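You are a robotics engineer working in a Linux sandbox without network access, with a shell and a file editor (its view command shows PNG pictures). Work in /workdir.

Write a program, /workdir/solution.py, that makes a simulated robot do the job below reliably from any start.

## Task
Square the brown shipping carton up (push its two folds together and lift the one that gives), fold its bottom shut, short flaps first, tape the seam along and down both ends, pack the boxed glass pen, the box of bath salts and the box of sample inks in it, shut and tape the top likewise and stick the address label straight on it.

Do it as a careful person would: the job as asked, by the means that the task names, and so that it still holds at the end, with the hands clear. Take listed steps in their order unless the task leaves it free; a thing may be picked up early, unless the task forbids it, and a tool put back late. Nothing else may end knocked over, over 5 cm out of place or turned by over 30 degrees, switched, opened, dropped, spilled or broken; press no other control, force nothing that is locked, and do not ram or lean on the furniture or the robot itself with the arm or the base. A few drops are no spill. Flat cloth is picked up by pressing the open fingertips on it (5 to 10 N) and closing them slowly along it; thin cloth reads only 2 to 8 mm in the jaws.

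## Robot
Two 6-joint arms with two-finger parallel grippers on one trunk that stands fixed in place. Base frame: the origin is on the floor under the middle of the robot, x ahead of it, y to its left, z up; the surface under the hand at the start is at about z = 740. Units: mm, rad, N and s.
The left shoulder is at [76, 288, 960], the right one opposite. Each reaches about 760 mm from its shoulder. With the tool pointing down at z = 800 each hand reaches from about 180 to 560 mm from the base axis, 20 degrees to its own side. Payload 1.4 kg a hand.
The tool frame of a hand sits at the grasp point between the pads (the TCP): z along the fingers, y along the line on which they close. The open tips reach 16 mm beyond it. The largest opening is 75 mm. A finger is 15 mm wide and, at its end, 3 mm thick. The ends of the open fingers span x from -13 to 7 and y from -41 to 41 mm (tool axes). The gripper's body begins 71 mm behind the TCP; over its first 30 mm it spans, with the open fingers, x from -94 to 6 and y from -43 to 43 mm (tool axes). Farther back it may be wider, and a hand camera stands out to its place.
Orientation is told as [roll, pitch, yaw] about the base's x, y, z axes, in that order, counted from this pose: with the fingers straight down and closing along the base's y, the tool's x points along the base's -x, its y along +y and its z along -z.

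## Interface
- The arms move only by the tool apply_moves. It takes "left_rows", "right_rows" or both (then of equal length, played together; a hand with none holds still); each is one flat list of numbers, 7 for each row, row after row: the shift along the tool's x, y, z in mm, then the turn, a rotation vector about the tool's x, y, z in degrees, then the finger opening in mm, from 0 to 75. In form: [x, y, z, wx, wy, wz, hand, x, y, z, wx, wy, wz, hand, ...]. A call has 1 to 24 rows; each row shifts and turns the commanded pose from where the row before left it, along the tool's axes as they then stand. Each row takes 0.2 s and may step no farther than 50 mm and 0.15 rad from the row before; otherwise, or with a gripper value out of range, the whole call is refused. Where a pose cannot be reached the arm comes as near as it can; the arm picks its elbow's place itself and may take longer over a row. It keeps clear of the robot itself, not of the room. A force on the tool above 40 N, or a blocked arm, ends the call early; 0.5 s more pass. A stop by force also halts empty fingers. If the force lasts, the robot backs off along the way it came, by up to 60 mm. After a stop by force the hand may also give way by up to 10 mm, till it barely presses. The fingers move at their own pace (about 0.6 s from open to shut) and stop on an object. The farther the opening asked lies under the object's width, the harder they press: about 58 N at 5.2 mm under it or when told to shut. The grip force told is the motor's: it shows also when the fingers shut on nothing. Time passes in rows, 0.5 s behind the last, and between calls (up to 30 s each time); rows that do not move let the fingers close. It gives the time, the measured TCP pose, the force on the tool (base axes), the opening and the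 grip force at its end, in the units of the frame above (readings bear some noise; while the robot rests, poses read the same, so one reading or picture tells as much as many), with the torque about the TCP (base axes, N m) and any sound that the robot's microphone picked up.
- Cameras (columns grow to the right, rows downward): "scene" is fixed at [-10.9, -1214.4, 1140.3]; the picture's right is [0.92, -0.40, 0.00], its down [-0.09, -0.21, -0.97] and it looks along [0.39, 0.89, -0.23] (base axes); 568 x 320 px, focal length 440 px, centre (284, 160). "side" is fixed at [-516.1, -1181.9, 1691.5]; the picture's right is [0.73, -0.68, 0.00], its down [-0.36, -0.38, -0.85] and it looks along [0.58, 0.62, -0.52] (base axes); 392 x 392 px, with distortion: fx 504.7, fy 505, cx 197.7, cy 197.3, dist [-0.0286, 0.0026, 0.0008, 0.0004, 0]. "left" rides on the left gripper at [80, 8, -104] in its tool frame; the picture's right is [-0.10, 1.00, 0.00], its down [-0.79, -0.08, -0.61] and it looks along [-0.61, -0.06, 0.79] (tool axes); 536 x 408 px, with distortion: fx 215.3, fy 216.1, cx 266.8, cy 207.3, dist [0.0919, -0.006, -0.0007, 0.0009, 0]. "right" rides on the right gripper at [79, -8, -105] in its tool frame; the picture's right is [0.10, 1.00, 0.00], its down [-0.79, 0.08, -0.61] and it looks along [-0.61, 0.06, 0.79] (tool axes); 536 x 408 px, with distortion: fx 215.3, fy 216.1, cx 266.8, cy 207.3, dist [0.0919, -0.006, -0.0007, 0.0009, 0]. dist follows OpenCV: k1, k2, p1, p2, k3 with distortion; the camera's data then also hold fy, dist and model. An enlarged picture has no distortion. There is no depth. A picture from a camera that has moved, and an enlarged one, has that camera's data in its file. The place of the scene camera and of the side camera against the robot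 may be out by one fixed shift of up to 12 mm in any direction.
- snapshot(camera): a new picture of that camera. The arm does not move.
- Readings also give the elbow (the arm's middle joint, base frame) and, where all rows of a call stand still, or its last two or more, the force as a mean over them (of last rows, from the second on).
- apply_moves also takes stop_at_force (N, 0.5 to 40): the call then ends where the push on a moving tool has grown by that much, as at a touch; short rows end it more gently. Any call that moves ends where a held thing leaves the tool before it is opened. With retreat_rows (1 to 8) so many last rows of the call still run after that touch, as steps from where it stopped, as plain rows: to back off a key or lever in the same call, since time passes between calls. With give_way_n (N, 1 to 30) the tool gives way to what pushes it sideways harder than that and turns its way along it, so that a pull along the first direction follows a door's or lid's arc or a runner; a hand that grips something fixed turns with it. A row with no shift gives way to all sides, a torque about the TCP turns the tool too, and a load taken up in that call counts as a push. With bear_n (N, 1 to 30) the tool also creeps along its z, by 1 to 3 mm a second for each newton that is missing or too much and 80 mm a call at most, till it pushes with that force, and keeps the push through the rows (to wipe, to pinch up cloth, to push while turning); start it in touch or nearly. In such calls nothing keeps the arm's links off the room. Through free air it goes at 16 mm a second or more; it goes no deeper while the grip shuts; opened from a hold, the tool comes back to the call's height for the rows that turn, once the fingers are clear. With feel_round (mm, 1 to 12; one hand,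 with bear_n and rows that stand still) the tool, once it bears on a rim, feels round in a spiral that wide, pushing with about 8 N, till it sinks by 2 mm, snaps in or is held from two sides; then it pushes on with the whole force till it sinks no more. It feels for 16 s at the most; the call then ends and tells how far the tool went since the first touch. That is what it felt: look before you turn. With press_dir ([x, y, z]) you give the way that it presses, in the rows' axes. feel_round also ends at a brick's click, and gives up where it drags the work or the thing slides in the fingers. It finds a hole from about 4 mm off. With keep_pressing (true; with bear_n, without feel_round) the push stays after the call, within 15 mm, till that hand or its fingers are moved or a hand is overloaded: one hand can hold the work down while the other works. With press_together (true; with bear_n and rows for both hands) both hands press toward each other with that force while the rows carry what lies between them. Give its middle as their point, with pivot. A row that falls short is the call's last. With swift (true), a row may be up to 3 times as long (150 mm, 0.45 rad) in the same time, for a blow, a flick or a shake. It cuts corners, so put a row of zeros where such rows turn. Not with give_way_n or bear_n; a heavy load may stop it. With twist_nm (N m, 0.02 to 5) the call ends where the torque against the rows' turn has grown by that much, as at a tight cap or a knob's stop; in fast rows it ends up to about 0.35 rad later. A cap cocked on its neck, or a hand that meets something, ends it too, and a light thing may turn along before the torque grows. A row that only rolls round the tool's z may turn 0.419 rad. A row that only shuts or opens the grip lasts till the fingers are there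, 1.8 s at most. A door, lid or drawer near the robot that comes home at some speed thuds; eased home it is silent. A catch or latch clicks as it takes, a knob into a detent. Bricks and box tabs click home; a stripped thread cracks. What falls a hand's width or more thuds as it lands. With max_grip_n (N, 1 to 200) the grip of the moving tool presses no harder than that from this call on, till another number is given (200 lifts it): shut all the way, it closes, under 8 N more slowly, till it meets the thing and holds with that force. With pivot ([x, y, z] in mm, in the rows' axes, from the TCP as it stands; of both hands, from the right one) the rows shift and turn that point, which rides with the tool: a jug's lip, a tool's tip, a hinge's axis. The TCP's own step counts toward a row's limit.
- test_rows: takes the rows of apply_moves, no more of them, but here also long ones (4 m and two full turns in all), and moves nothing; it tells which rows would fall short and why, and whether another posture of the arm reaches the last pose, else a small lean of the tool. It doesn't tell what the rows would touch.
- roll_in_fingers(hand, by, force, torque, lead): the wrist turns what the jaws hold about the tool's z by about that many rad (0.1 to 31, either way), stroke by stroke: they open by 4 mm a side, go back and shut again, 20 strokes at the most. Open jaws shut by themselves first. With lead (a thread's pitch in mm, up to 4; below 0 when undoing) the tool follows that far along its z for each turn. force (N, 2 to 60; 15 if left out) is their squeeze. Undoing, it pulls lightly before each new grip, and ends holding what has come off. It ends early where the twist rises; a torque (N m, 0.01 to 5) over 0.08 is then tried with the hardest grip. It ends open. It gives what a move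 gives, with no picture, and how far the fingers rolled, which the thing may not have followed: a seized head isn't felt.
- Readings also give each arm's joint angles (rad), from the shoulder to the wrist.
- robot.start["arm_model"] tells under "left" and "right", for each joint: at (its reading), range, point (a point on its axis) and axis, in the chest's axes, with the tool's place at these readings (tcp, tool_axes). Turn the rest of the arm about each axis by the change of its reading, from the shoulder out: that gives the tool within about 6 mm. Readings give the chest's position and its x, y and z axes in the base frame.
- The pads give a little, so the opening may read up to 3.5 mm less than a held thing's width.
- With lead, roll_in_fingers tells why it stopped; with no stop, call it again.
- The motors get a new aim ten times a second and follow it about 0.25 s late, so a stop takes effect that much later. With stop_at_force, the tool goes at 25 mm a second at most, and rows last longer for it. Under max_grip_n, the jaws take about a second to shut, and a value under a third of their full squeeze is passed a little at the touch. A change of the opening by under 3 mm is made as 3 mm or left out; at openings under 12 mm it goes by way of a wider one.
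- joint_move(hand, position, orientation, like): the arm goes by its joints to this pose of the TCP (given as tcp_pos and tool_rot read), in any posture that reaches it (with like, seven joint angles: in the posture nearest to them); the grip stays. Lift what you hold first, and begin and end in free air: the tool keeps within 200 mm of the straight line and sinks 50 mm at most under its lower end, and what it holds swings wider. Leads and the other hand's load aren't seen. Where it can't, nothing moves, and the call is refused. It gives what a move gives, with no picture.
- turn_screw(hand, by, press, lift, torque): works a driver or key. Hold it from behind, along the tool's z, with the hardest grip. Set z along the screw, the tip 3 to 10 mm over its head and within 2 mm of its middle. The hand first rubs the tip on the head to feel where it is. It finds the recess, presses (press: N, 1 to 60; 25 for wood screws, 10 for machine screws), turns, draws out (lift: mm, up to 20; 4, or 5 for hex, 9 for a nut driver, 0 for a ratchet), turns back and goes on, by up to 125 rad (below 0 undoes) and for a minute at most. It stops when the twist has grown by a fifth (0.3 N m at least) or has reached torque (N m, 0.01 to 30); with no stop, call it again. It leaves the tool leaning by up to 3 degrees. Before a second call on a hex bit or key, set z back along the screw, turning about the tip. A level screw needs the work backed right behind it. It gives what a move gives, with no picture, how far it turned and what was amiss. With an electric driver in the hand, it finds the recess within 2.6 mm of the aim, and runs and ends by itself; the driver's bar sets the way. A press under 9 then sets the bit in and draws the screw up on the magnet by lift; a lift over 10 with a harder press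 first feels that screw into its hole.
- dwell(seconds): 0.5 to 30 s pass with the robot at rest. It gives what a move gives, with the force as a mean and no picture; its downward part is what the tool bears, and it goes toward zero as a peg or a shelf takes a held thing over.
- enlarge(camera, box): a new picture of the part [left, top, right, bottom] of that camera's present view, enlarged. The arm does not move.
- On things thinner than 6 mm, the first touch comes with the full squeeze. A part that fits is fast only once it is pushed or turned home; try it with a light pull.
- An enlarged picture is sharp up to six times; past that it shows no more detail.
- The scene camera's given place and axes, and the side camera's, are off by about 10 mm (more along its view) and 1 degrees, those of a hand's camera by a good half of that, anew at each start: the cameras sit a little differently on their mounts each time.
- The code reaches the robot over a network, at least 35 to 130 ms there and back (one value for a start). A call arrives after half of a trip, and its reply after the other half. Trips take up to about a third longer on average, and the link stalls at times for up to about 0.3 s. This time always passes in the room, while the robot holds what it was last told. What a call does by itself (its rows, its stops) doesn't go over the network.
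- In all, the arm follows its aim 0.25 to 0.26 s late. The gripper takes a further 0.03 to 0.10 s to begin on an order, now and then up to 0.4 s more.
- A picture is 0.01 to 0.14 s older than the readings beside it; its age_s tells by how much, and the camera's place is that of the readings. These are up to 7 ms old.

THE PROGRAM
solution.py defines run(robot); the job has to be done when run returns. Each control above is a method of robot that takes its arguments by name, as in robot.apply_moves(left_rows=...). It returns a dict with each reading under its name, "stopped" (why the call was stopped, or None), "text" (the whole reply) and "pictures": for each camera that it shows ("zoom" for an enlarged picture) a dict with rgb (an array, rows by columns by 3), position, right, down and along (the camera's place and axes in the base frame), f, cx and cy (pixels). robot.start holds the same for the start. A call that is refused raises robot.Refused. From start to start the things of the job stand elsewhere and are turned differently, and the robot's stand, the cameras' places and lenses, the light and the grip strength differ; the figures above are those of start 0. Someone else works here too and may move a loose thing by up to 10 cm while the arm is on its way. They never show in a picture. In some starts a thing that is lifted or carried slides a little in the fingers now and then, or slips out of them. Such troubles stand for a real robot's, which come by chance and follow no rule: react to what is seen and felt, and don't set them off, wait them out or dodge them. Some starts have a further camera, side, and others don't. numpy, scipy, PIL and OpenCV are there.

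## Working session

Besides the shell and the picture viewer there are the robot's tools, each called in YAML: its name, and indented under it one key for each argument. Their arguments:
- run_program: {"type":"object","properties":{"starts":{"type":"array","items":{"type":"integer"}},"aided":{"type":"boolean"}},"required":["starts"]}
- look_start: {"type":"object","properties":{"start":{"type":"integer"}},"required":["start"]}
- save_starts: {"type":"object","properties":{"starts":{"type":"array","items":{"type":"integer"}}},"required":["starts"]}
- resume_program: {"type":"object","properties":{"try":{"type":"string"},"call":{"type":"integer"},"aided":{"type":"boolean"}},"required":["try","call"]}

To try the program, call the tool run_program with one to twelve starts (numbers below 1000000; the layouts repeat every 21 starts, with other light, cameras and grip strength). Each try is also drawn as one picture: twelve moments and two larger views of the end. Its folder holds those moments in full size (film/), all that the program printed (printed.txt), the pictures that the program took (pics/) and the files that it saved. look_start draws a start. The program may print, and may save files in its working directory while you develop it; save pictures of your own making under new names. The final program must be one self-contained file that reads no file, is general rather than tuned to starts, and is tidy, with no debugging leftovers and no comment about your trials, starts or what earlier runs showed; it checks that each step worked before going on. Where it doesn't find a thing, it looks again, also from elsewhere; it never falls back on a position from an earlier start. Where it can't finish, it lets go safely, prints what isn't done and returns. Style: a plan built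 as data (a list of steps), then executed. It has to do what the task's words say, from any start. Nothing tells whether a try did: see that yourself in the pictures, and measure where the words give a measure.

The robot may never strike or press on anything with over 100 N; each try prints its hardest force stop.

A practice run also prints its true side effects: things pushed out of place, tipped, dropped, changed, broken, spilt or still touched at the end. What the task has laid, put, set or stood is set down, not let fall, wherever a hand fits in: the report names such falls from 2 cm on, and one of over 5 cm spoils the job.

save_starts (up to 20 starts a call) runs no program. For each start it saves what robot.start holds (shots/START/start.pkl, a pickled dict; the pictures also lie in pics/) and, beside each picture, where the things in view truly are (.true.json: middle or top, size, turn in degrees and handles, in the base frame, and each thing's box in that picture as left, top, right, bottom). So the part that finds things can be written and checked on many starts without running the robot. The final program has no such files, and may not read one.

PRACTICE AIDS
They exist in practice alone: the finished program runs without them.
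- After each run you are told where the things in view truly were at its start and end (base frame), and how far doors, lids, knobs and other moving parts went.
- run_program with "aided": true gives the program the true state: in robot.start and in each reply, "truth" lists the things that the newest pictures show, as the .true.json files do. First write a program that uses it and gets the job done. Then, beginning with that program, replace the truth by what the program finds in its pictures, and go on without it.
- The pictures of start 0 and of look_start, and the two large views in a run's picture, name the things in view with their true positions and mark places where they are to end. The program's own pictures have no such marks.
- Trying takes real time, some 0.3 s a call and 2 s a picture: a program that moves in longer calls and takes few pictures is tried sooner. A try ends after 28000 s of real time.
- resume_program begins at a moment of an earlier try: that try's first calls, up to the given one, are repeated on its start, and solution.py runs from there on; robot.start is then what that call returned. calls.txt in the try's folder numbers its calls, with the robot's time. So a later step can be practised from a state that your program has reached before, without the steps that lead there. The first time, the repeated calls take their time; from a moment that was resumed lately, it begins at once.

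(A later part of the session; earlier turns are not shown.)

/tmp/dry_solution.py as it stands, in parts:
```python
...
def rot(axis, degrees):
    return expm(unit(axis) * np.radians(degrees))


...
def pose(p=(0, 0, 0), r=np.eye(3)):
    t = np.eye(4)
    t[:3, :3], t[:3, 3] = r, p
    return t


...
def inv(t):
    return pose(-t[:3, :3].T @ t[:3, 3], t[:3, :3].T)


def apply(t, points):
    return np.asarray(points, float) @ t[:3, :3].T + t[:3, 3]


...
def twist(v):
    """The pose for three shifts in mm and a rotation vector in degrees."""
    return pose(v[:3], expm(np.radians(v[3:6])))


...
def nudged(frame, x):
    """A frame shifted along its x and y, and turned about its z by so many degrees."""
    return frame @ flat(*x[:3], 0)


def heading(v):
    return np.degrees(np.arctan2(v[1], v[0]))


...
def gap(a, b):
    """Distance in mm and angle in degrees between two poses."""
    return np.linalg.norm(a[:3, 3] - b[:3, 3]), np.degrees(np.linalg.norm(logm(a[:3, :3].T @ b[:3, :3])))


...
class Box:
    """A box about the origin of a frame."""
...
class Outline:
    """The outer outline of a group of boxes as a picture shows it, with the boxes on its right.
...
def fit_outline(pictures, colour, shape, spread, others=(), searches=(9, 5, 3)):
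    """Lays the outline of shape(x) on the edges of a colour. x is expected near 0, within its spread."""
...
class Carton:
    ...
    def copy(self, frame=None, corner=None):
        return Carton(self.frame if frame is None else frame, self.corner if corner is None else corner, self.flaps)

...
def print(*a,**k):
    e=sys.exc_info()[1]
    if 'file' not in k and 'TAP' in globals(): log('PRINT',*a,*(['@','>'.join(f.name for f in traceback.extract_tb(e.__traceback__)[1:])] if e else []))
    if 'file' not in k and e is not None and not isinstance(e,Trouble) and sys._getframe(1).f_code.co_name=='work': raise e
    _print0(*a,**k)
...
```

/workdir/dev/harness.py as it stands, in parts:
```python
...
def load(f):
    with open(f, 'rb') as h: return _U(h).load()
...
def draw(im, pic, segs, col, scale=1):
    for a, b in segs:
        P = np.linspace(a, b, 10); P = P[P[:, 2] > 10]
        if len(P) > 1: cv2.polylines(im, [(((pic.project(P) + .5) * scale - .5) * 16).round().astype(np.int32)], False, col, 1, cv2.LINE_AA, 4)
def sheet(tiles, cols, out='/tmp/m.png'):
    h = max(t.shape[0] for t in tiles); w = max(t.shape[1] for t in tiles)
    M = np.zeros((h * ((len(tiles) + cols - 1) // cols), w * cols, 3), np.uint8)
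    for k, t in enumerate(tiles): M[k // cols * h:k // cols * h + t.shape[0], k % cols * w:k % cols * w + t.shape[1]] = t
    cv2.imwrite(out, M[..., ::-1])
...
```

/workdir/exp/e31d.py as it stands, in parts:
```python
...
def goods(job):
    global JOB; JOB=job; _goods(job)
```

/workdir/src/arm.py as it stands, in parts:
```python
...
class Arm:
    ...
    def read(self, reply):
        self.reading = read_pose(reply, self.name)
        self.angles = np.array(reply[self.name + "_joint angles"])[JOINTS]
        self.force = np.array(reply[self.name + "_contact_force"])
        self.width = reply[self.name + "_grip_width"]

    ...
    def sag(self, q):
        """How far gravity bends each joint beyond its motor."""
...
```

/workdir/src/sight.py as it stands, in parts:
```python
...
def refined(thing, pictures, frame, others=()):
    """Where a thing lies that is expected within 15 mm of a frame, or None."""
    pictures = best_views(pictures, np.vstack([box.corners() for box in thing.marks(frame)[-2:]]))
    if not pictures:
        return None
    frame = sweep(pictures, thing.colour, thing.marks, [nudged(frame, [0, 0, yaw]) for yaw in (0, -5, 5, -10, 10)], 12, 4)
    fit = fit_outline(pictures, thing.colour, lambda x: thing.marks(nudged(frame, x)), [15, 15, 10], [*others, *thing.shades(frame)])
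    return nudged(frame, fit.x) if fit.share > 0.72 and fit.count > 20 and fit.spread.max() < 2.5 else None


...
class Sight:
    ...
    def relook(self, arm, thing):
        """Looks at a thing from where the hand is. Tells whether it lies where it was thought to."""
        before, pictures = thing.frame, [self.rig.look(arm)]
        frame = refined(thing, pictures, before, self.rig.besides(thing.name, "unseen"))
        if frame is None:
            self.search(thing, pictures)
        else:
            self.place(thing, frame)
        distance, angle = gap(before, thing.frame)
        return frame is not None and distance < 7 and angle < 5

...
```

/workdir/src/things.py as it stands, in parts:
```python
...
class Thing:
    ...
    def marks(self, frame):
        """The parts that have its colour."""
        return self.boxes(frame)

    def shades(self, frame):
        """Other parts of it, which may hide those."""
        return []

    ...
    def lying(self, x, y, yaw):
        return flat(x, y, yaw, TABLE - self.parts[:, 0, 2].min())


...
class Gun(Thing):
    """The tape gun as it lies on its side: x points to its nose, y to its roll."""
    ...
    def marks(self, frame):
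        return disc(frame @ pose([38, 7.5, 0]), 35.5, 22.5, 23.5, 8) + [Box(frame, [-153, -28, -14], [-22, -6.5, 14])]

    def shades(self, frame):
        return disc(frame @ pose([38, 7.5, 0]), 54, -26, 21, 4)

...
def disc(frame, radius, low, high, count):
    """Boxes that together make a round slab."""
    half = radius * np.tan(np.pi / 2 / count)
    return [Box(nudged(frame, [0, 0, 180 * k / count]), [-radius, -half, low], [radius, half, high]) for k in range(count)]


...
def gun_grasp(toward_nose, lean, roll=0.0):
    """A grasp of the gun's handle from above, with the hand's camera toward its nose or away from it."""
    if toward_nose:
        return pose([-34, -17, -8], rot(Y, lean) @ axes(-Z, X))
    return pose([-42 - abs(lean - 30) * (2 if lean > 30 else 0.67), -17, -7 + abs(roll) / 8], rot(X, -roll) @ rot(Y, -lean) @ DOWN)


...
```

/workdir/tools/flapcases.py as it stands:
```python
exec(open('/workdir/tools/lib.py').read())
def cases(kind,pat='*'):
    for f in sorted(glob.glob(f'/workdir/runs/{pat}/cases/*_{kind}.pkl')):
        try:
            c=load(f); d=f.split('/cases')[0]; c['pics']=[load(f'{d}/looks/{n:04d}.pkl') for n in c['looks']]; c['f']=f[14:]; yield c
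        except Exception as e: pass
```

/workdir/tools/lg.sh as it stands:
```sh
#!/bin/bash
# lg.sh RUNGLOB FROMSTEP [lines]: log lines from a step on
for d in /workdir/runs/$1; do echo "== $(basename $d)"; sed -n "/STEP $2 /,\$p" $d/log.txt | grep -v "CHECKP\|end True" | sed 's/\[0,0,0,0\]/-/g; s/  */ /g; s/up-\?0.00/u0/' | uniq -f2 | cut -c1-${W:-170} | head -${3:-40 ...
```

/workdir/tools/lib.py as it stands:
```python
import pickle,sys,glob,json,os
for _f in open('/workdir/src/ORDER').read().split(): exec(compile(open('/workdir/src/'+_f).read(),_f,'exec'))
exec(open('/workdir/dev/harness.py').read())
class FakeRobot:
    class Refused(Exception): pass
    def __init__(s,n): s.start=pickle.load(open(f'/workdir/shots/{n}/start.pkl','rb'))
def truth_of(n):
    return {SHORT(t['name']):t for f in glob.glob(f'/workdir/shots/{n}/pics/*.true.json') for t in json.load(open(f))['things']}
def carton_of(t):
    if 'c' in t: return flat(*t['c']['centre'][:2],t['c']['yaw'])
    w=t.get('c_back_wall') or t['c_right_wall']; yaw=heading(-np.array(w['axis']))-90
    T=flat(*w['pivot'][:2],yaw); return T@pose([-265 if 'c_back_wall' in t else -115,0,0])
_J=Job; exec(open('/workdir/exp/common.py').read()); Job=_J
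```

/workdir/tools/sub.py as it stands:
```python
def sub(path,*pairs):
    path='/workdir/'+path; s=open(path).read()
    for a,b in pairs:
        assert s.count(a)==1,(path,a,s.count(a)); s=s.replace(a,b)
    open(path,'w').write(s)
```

```bash
cd /workdir && python3 - <<'EOF'
exec(open('/workdir/tools/sub.py').read())
sub('src/things.py',('disc(frame @ pose([38, 7.5, 0]), 35.5, 22.5, 23.5, 8) + [Box(frame, [-153, -28, -14], [-22, -6.5, 14])]','disc(frame @ pose([38, 9, 0]), 36.2, 25, 26, 8) + [Box(frame, [-153, -28, -15.7], [-22, -7, 15.7])]'),
('disc(frame @ pose([38, 7.5, 0]), 54, -26, 21, 4)','disc(frame @ pose([38, 9, 0]), 54, -26, 23, 4)'),
('-42 - abs(lean - 30) * (2 if lean > 30 else 0.67)','-50 - 0.7 * abs(lean - 30)'))
sub('src/sight.py',('''    """Where a thing lies that is expected within 15 mm of a frame, or None."""''','''    """Where a thing lies that is expected within 15 mm of a frame, or None. It may seem a little raised, as the arms sag."""'''),
('''    fit = fit_outline(pictures, thing.colour, lambda x: thing.marks(nudged(frame, x)), [15, 15, 10], [*others, *thing.shades(frame)])
    return nudged(frame, fit.x) if fit.share > 0.72 and fit.count > 20 and fit.spread.max() < 2.5 else None''',
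'''    fit = fit_outline(pictures, thing.colour, lambda x: thing.marks(frame @ twist(x)), [15, 15, 5, 1, 1, 10],
                      [*others, *thing.shades(frame)], (12, 9, 5, 3))
    sure = fit.share > 0.75 and fit.count > 20 and fit.spread[:2].max() < 6 and fit.spread[5] < 2.5
    return frame @ twist(fit.x * [1, 1, 1, 0, 0, 1]) if sure else None'''),
('''        frame = refined(thing, pictures, before, self.rig''','''        frame = refined(thing, pictures, thing.lying(*before[:2, 3], heading(before[:, 0])), self.rig'''))
EOF
cat > /tmp/v4.py <<'EOF'
exec(open('/workdir/tools/flapcases.py').read())
TK={'pen':'pen','bath salts':'bath_salts','inks':'sample_inks','tape gun':'red_tape_gun','label':'address_label'}
job=load(glob.glob('/workdir/runs/082_start2/ck_*s23.pkl')[0])['job']
things={t.name:t for t in [*job.goods.values(),Gun(),job.label]}; R={}
for kind in ('relook','search'):
  for c in cases(kind,'0[78]*'):
    th=things[c['name']]; t=c['truth'].get(TK[th.name])
    if t is None or t['tilt']>3 or c['G'] is None: continue
    f=c['G']@pose(t['centre'],rot(Z,t['yaw']+90*(th.name=='label')))
    if th.name!='tape gun' and f[:3,0]@c['found'][:3,0]<0: f=nudged(f,[0,0,180])
    others=[b for k,v in c['others'].items() if k not in (th.name,'unseen') for b in v]
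    b=c['before'] if kind=='relook' else c['found']
    if gap(b,f)[0]>25: continue
    r=refined(th,c['pics'],th.lying(*b[:2,3],heading(b[:,0])),others)
    view='far' if kind=='search' else 'back' if th.name=='tape gun' and apply(inv(f),c['pics'][0].frame[:3,3])[0]<-100 else 'near'
    if r is None: print('fail',c['f'],th.name,view); continue
    d,o=inv(f)@r,inv(f)@c['found']; R.setdefault((th.name,view),[]).append([*d[:3,3],heading(d[:,0]),*o[:2,3],heading(o[:,0])])
for k,v in sorted(R.items()): v=np.array(v); print(k,len(v),'mean',v.mean(0),'sd',v.std(0),'max',np.abs(v).max(0))
EOF
time python3 /tmp/v4.py
```

```text
fail 076_start7/cases/0823_relook.pkl tape gun near
fail 082_start1/cases/0051_search.pkl inks far
fail 082_start11/cases/0148_search.pkl tape gun far
fail 082_start11/cases/0228_search.pkl tape gun far
fail 082_start11/cases/0236_search.pkl tape gun far
fail 082_start11/cases/0245_search.pkl tape gun far
fail 082_start8/cases/0051_search.pkl inks far
('bath salts', 'near') 30 mean [ 0.5 -0.5 -0.7 -0.1  0.5 -0.5 -0.1] sd [3.2 2.4 1.5 0.4 3.  2.4 0.4] max [6.2 6.  3.9 0.8 5.8 6.  0.8]
('inks', 'far') 8 mean [ 1.6 -3.6 -2.6  0.1  1.7 -3.  -0. ] sd [3.5 3.9 2.5 1.1 3.  3.2 1.1] max [7.3 9.5 8.5 2.  6.1 8.6 2.3]
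('inks', 'near') 34 mean [ 0.6 -0.7 -1.9  5.2  0.7 -0.7  0.1] sd [ 3.4  4.3  1.1 30.4  2.8  4.2  0.6] max [  9.1  13.2   3.9 179.8   7.6  13.1   1.1]
('label', 'far') 2 mean [ 0.1 -3.7  3.7  0.1  3.4 -3.9  0.1] sd [0.1 1.2 0.5 0.  0.3 1.  0.1] max [0.3 4.9 4.2 0.1 3.7 4.9 0.2]
('label', 'near') 7 mean [ 1.4 -2.3 -0.2 -0.1  1.3 -2.2 -0.1] sd [2.  2.9 1.1 0.5 2.5 3.1 0.5] max [4.  6.8 2.6 0.9 4.1 7.  0.9]
('pen', 'near') 34 mean [ 0.5 -1.8  0.6 -0.1  0.7 -1.8 -0.1] sd [2.2 2.8 0.9 0.4 2.6 2.8 0.4] max [4.  7.7 2.3 1.1 5.8 7.7 1.1]
('tape gun', 'back') 84 mean [ 5.4 -1.9  2.5  1.1  9.4 -2.6  1.2] sd [4.1 1.7 3.2 0.6 4.7 2.4 0.5] max [14.2  6.6  8.5  2.5 18.5  8.7  2.5]
('tape gun', 'far') 23 mean [ 3.3 -0.7  6.5  1.8  6.9 -4.   1.6] sd [2.5 1.5 3.1 0.4 3.3 2.9 0.4] max [ 7.1  6.2  9.2  2.6 13.9  8.7  2.5]
('tape gun', 'near') 44 mean [-0.4 -2.3  1.9  0.1 -1.7 -2.3  0.4] sd [3.1 2.7 1.8 0.5 3.  2.6 0.5] max [5.5 6.1 4.5 1.  6.4 5.5 1.5]
real	0m18.951s
user	0m18.510s
sys	0m0.527s
```

```bash
cd /workdir && cat > /tmp/v5.py <<'EOF'
exec(open('/workdir/tools/flapcases.py').read())
job=load(glob.glob('/workdir/runs/082_start2/ck_*s23.pkl')[0])['job']
things={t.name:t for t in [*job.goods.values(),Gun(),job.label]}; tiles=[]
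_fo=fit_outline
def fit_outline(pics,colour,shape,*a,**k):
    f=_fo(pics,colour,shape,*a,**k); print('   ',f.x,round(f.share,2),f.count,f.spread)
    p=pics[0]; im=p.rgb.astype(np.uint8).copy(); draw(im,p,Outline(p,shape(f.x)[-2:]).segments,(0,255,0)); tiles.append(im); return f
for n in ('076_start7/cases/0823_relook','082_start1/cases/0051_search','082_start11/cases/0148_search','082_start8/cases/0051_search'):
    c=load(f'/workdir/runs/{n}.pkl'); pics=[load(f"/workdir/runs/{n.split('/')[0]}/looks/{k:04d}.pkl") for k in c['looks']]
    th=things[c['name']]; others=[b for k,v in c['others'].items() if k not in (th.name,'unseen') for b in v]; b=c['found']; print(n,len(pics))
    refined(th,pics,th.lying(*b[:2,3],heading(b[:,0])),others)
sheet(tiles,2)
EOF
python3 /tmp/v5.py
```

```text
076_start7/cases/0823_relook 1
    [ 0.7 -0.4  1.2  0.1 -0.2 -0.5] 0.91 52 [0.4 0.4 1.2 0.8 0.9 0.3]
082_start1/cases/0051_search 20
    [ 0.  -1.2  0.6 -0.  -0.2  0.5] 0.69 95 [0.6 0.3 1.2 0.7 0.9 0.6]
082_start11/cases/0148_search 2
    [-5.8  4.3  6.9 -1.   0.1  0.3] 0.69 140 [1.5 0.4 0.8 0.8 0.5 0.2]
082_start8/cases/0051_search 20
    [-0.  -0.7 -1.5  0.2  0.1 -0.1] 0.47 59 [0.6 0.8 2.3 0.9 1.  1.1]
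```

View /tmp/m.png

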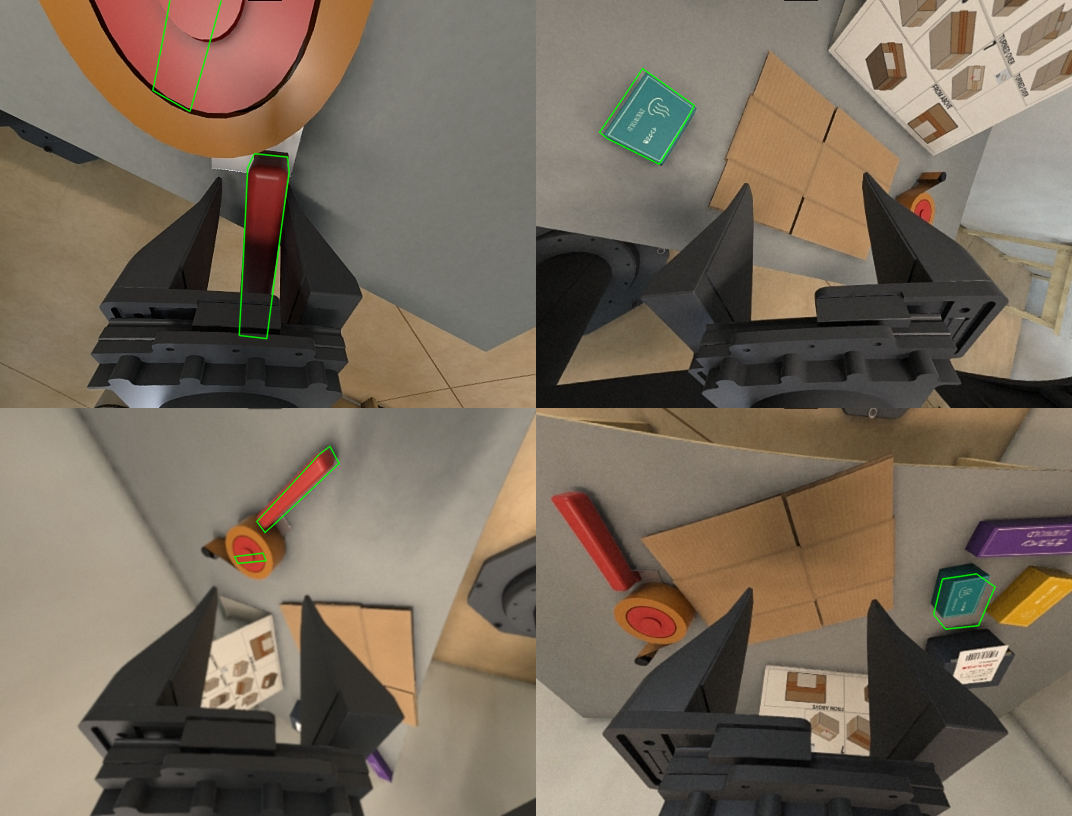

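```bash
cd /workdir && sed -i 's/fit.share > 0.75 and fit.count > 20/fit.share > 0.72 and fit.count > 20/' src/sight.py && W=210 tools/lg.sh 082_start1 20 26; grep -n "stopped\|force" runs/082_start1/trace.txt | tail -3 | cut -c1-250; sed -n 972,988p runs/082_start1/trace.txt | cut -c1-170
```

```text
== 082_start1
942 1603s STEP 20 stick the label on
946 1612s relook 1 label [648.3 13.6] 8 err [-3.7 3.8 0. ] 0.8 tilt 0 
951 1628s . arrived l[ 0.2 -0.4 0.4] r[ 1. -1. -1.6] | [437.3, -171.6, 37.6] up1.00 c87.5 [90,90,90,90] [90,90,90,90]
955 1635s . label taken l[-1.5 -1.5 -5.8] r[ 1. -1. -1.6] | [437.3, -171.6, 37.6] up1.00 c87.5 [90,90,90,90] [90,90,90,90] [623.0, 9.0, 861.0] -82.0 26 [839.0, 883.0]
960 1642s . arrived l[-1.2 1. -1.7] r[ 0.8 -1.3 -1.4] | [437.3, -171.6, 37.6] up1.00 c87.5 [90,90,90,90] [90,90,90,90]
965 1649s . laid l[ 3. -1.9 4.9] r[ 0.4 -1.1 -1.9] | [437.3, -171.6, 37.6] up1.00 c87.5 [90,90,90,90] [90,90,90,90] [418.0, -179.0, 866.0] -141.0 2 [855.0, 877.0]
968 1655s . arrived l[ 2.5 -1.7 5.5] r[-0.9 0.5 -0.5] | [436.4, -171.5, 37.8] up1.00 c87.5 [90,90,90,90] [90,90,90,90]
971 1660s . pinned l[ 2.5 -1.9 5.8] r[-1.5 -1.1 -0.3] | [436.4, -171.5, 37.8] up1.00 c87.5 [90,90,90,90] [90,90,90,90] [416.0, -180.0, 865.0] -141.0 0 [855.0, 876.0]
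980 1676s . arrived l[-0.2 3.8 -6.3] r[ 0.5 -2.3 -1.1] | [436.5, -171.5, 37.8] up1.00 c87.5 [90,90,90,90] [90,90,90,90]
981 1678s >> stopped in row 6 (left hand): the force on the tool passed its limit at 40 N (the readings are from after the stop); the commanded pose is now the measured one []
981 1678s PRINT stick the label on: a move has been stopped short @ stick_label>dab>press>straight
990 1689s seen [439.0, -173.8, 38.2] up1.00 c88.0 [90,90,90,90] [85,90,85,90] cpu0
990 1689s true [436.4, -171.5, 37.8] up1.00 c87.5 [90,90,90,90] [90,90,90,90] 
992 1692s . label seen [6.6, 0.2] l[-0.7 0.5 -3. ] r[ 4.4 -0.3 -1.2] | [436.5, -171.5, 37.8] up1.00 c87.5 [90,90,90,90] [90,90,90,90]
992 1692s labelled True {'name': 'address label', 'centre': [415.0, -177.0, 856.0], 'size': [76.0, 114.0, 0.0], 'yaw': -141.0, 'tilt': 0, 'foot_top_z': [854.0, 857.0], 'n': 992}
992 1692s STEP 21 set down what the hands hold
992 1692s STEP 22 put the tape gun back
998 1704s relook 0 tape gun [ 341.2 -668.4] 23 err [14.8 -3.9 0. ] 1.1 tilt 0 BAD
1004 1709s relook 1 tape gun [ 342.7 -667.8] 23 err [16.3 -3.9 0. ] 1.1 tilt 0 BAD
1009 1714s relook 1 tape gun [ 338.6 -670.5] 22 err [11.5 -4.8 0. ] 0.3 tilt 0 BAD
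1009 1714s PRINT put the tape gun back: the hand has missed the tape gun @ return_gun>move>take
1018 1724s relook 1 tape gun [ 344.8 -667.5] 23 err [18.5 -4.4 0. ] 0.9 tilt 0 BAD
1023 1729s relook 1 tape gun [ 340.7 -671.6] 22 err [12.5 -5.3 0. ] 0.1 tilt 0 BAD
1023 1729s PRINT put the tape gun back: the hand has missed the tape gun @ return_gun>move>take
1033 1740s search tape gun [ 335.9 -673.8] 23 err [ 7.3 -5.5 0. ] 1.3 tilt 0 BAD
1033 1740s relook 0 tape gun [ 335.9 -673.8] 23 err [ 7.3 -5.5 0. ] 1.3 tilt 0 BAD
981:981 1678s +1.2 straight><lambda>>_ | l [ 449 -217  862] e[ 2.3 -2.2  4.4] 0.7d L0.3 F[-2  3  0] w15 stopped in row 6 (left hand): the force on the tool passed its limit at 40 N (the readings are from after the stop); the commanded pose is now the
972 1661s +2.1 fingers><lambda>>_ | l [ 393 -144  869] e[ 2.4 -1.6  3.6] 1.0d L0.5 F[-1  0  2] w8 
973 1664s +3.9 straight><lambda>>_ | l [ 394 -109  878] e[-0.7 -2.2 -4.5] 0.3d L0.0 F[ 5 -4 -3] w8 
974 1665s +1.8 straight><lambda>>_ | r [ 416 -182  859] e[-3.2 -1.9 -6.2] 1.1d L0.1 F[ 0  0 -3] w0 
975 1666s +0.4 straight><lambda>>_ | r [ 418 -183  876] e[-0.9 -2.7 -4.4] 0.6d L0.1 F[ 1  2 -3] w0 
976 1669s +1.3 travel><lambda>>_ | r [ 278 -393  990] e[ 0.8 -2.2 -0.8] 0.3d L0.0 F[ 4 -1  2] w0 
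977 1670s +0.7 fingers><lambda>>_ | l [ 392 -107  877] e[-2.9 -0.5 -4.9] 0.5d L0.0 F[ 3 -2 -2] w15 
978 1674s +1.8 travel><lambda>>_ | l [ 446 -218  878] e[-1.5 -2.5 -0.4] 0.2d L0.0 F[-3  4  0] w15 
979 1675s +0.4 settle><lambda>>_ | l [ 446 -218  876] e[-0.9 -2.3 -2.8] 0.6d L0.9 F[ 0 -2 -1] w15 
980 1676s +0.4 settle><lambda>>_ | l [ 447 -212  872] e[-0.2  3.8 -6.3] 0.8d L1.1 F[ 5 -7  0] w15 
981 1678s +1.2 straight><lambda>>_ | l [ 449 -217  862] e[ 2.3 -2.2  4.4] 0.7d L0.3 F[-2  3  0] w15 stopped in row 6 (left hand): the force on the tool passed its limit a
982 1679s +0.9 recover><lambda>>_ 
983 1680s +0.5 withdraw><lambda>>_ | l [ 451 -217  863] e[0. 0. 0.] 0.0d L0.0 F[-1  1 -1] w15 
984 1682s +0.9 withdraw><lambda>>_ | l [ 440 -203  899] e[-0.7  1.8 -6.4] 0.8d L0.0 F[-2  2 -2] w15 
985 1683s +0.6 withdraw><lambda>>_ | r [ 278 -394  990] e[-0.1 -0.8  0. ] 0.1d L0.0 F[-1  2  0] w0 
986 1686s +1.5 travel><lambda>>_ | l [384 -98 998] e[ 2.4  1.5 -2. ] 0.4d L0.0 F[  7 -10   5] w15 
987 1687s +0.5 align><lambda>>_ 
988 0s +0.6 look><lambda>>_ | l [382 -98 996] e[ 0.1  1.1 -4. ] 0.8d L0.0 F[ 5 -6  2] w15 
```

```bash
cd /workdir && grep -n "PRINT\|STEP\|no plan\|BAD\|AID" runs/082_start2/log.txt | cut -c1-200 | sed -n 12,80p
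```

```text
75:195 420s STEP 10 fold the short flaps of the bottom
113:252 511s STEP 11 fold the long flaps of the bottom
172:328 623s STEP 12 tape the bottom
182:353 670s PRINT tape the bottom: the hand has missed the tape gun @ tape>take
185:366 684s PRINT tape the bottom: the hand has missed the tape gun @ tape>take
219:434 794s STEP 13 stand the carton upright
266:529 1011s STEP 14 pack the pen
273:570 1070s PRINT pack the pen: the hand finds no way into the carton with the pen @ pack>lower>first
283:609 1120s STEP 15 pack the bath salts
306:680 1270s STEP 16 pack the inks
322:735 1353s STEP 17 fold the short flaps of the top
360:787 1427s STEP 18 fold the long flaps of the top
402:850 1519s PRINT fold the long flaps of the top: there is no room to work in @ fold_long_flaps>fold_short_flaps>arrange>roomiest>first
435:896 1612s STEP 19 tape the top
472:968 1730s STEP 20 stick the label on
488:1022 1830s PRINT stick the label on: the left arm cannot follow its way @ stick_label>dab>press>straight
495:1031 1845s STEP 21 set down what the hands hold
498:1031 1845s STEP 22 put the tape gun back
504:1054 1880s STEP 23 take the hands clear
507:1055 1882s PRINT Done.
```

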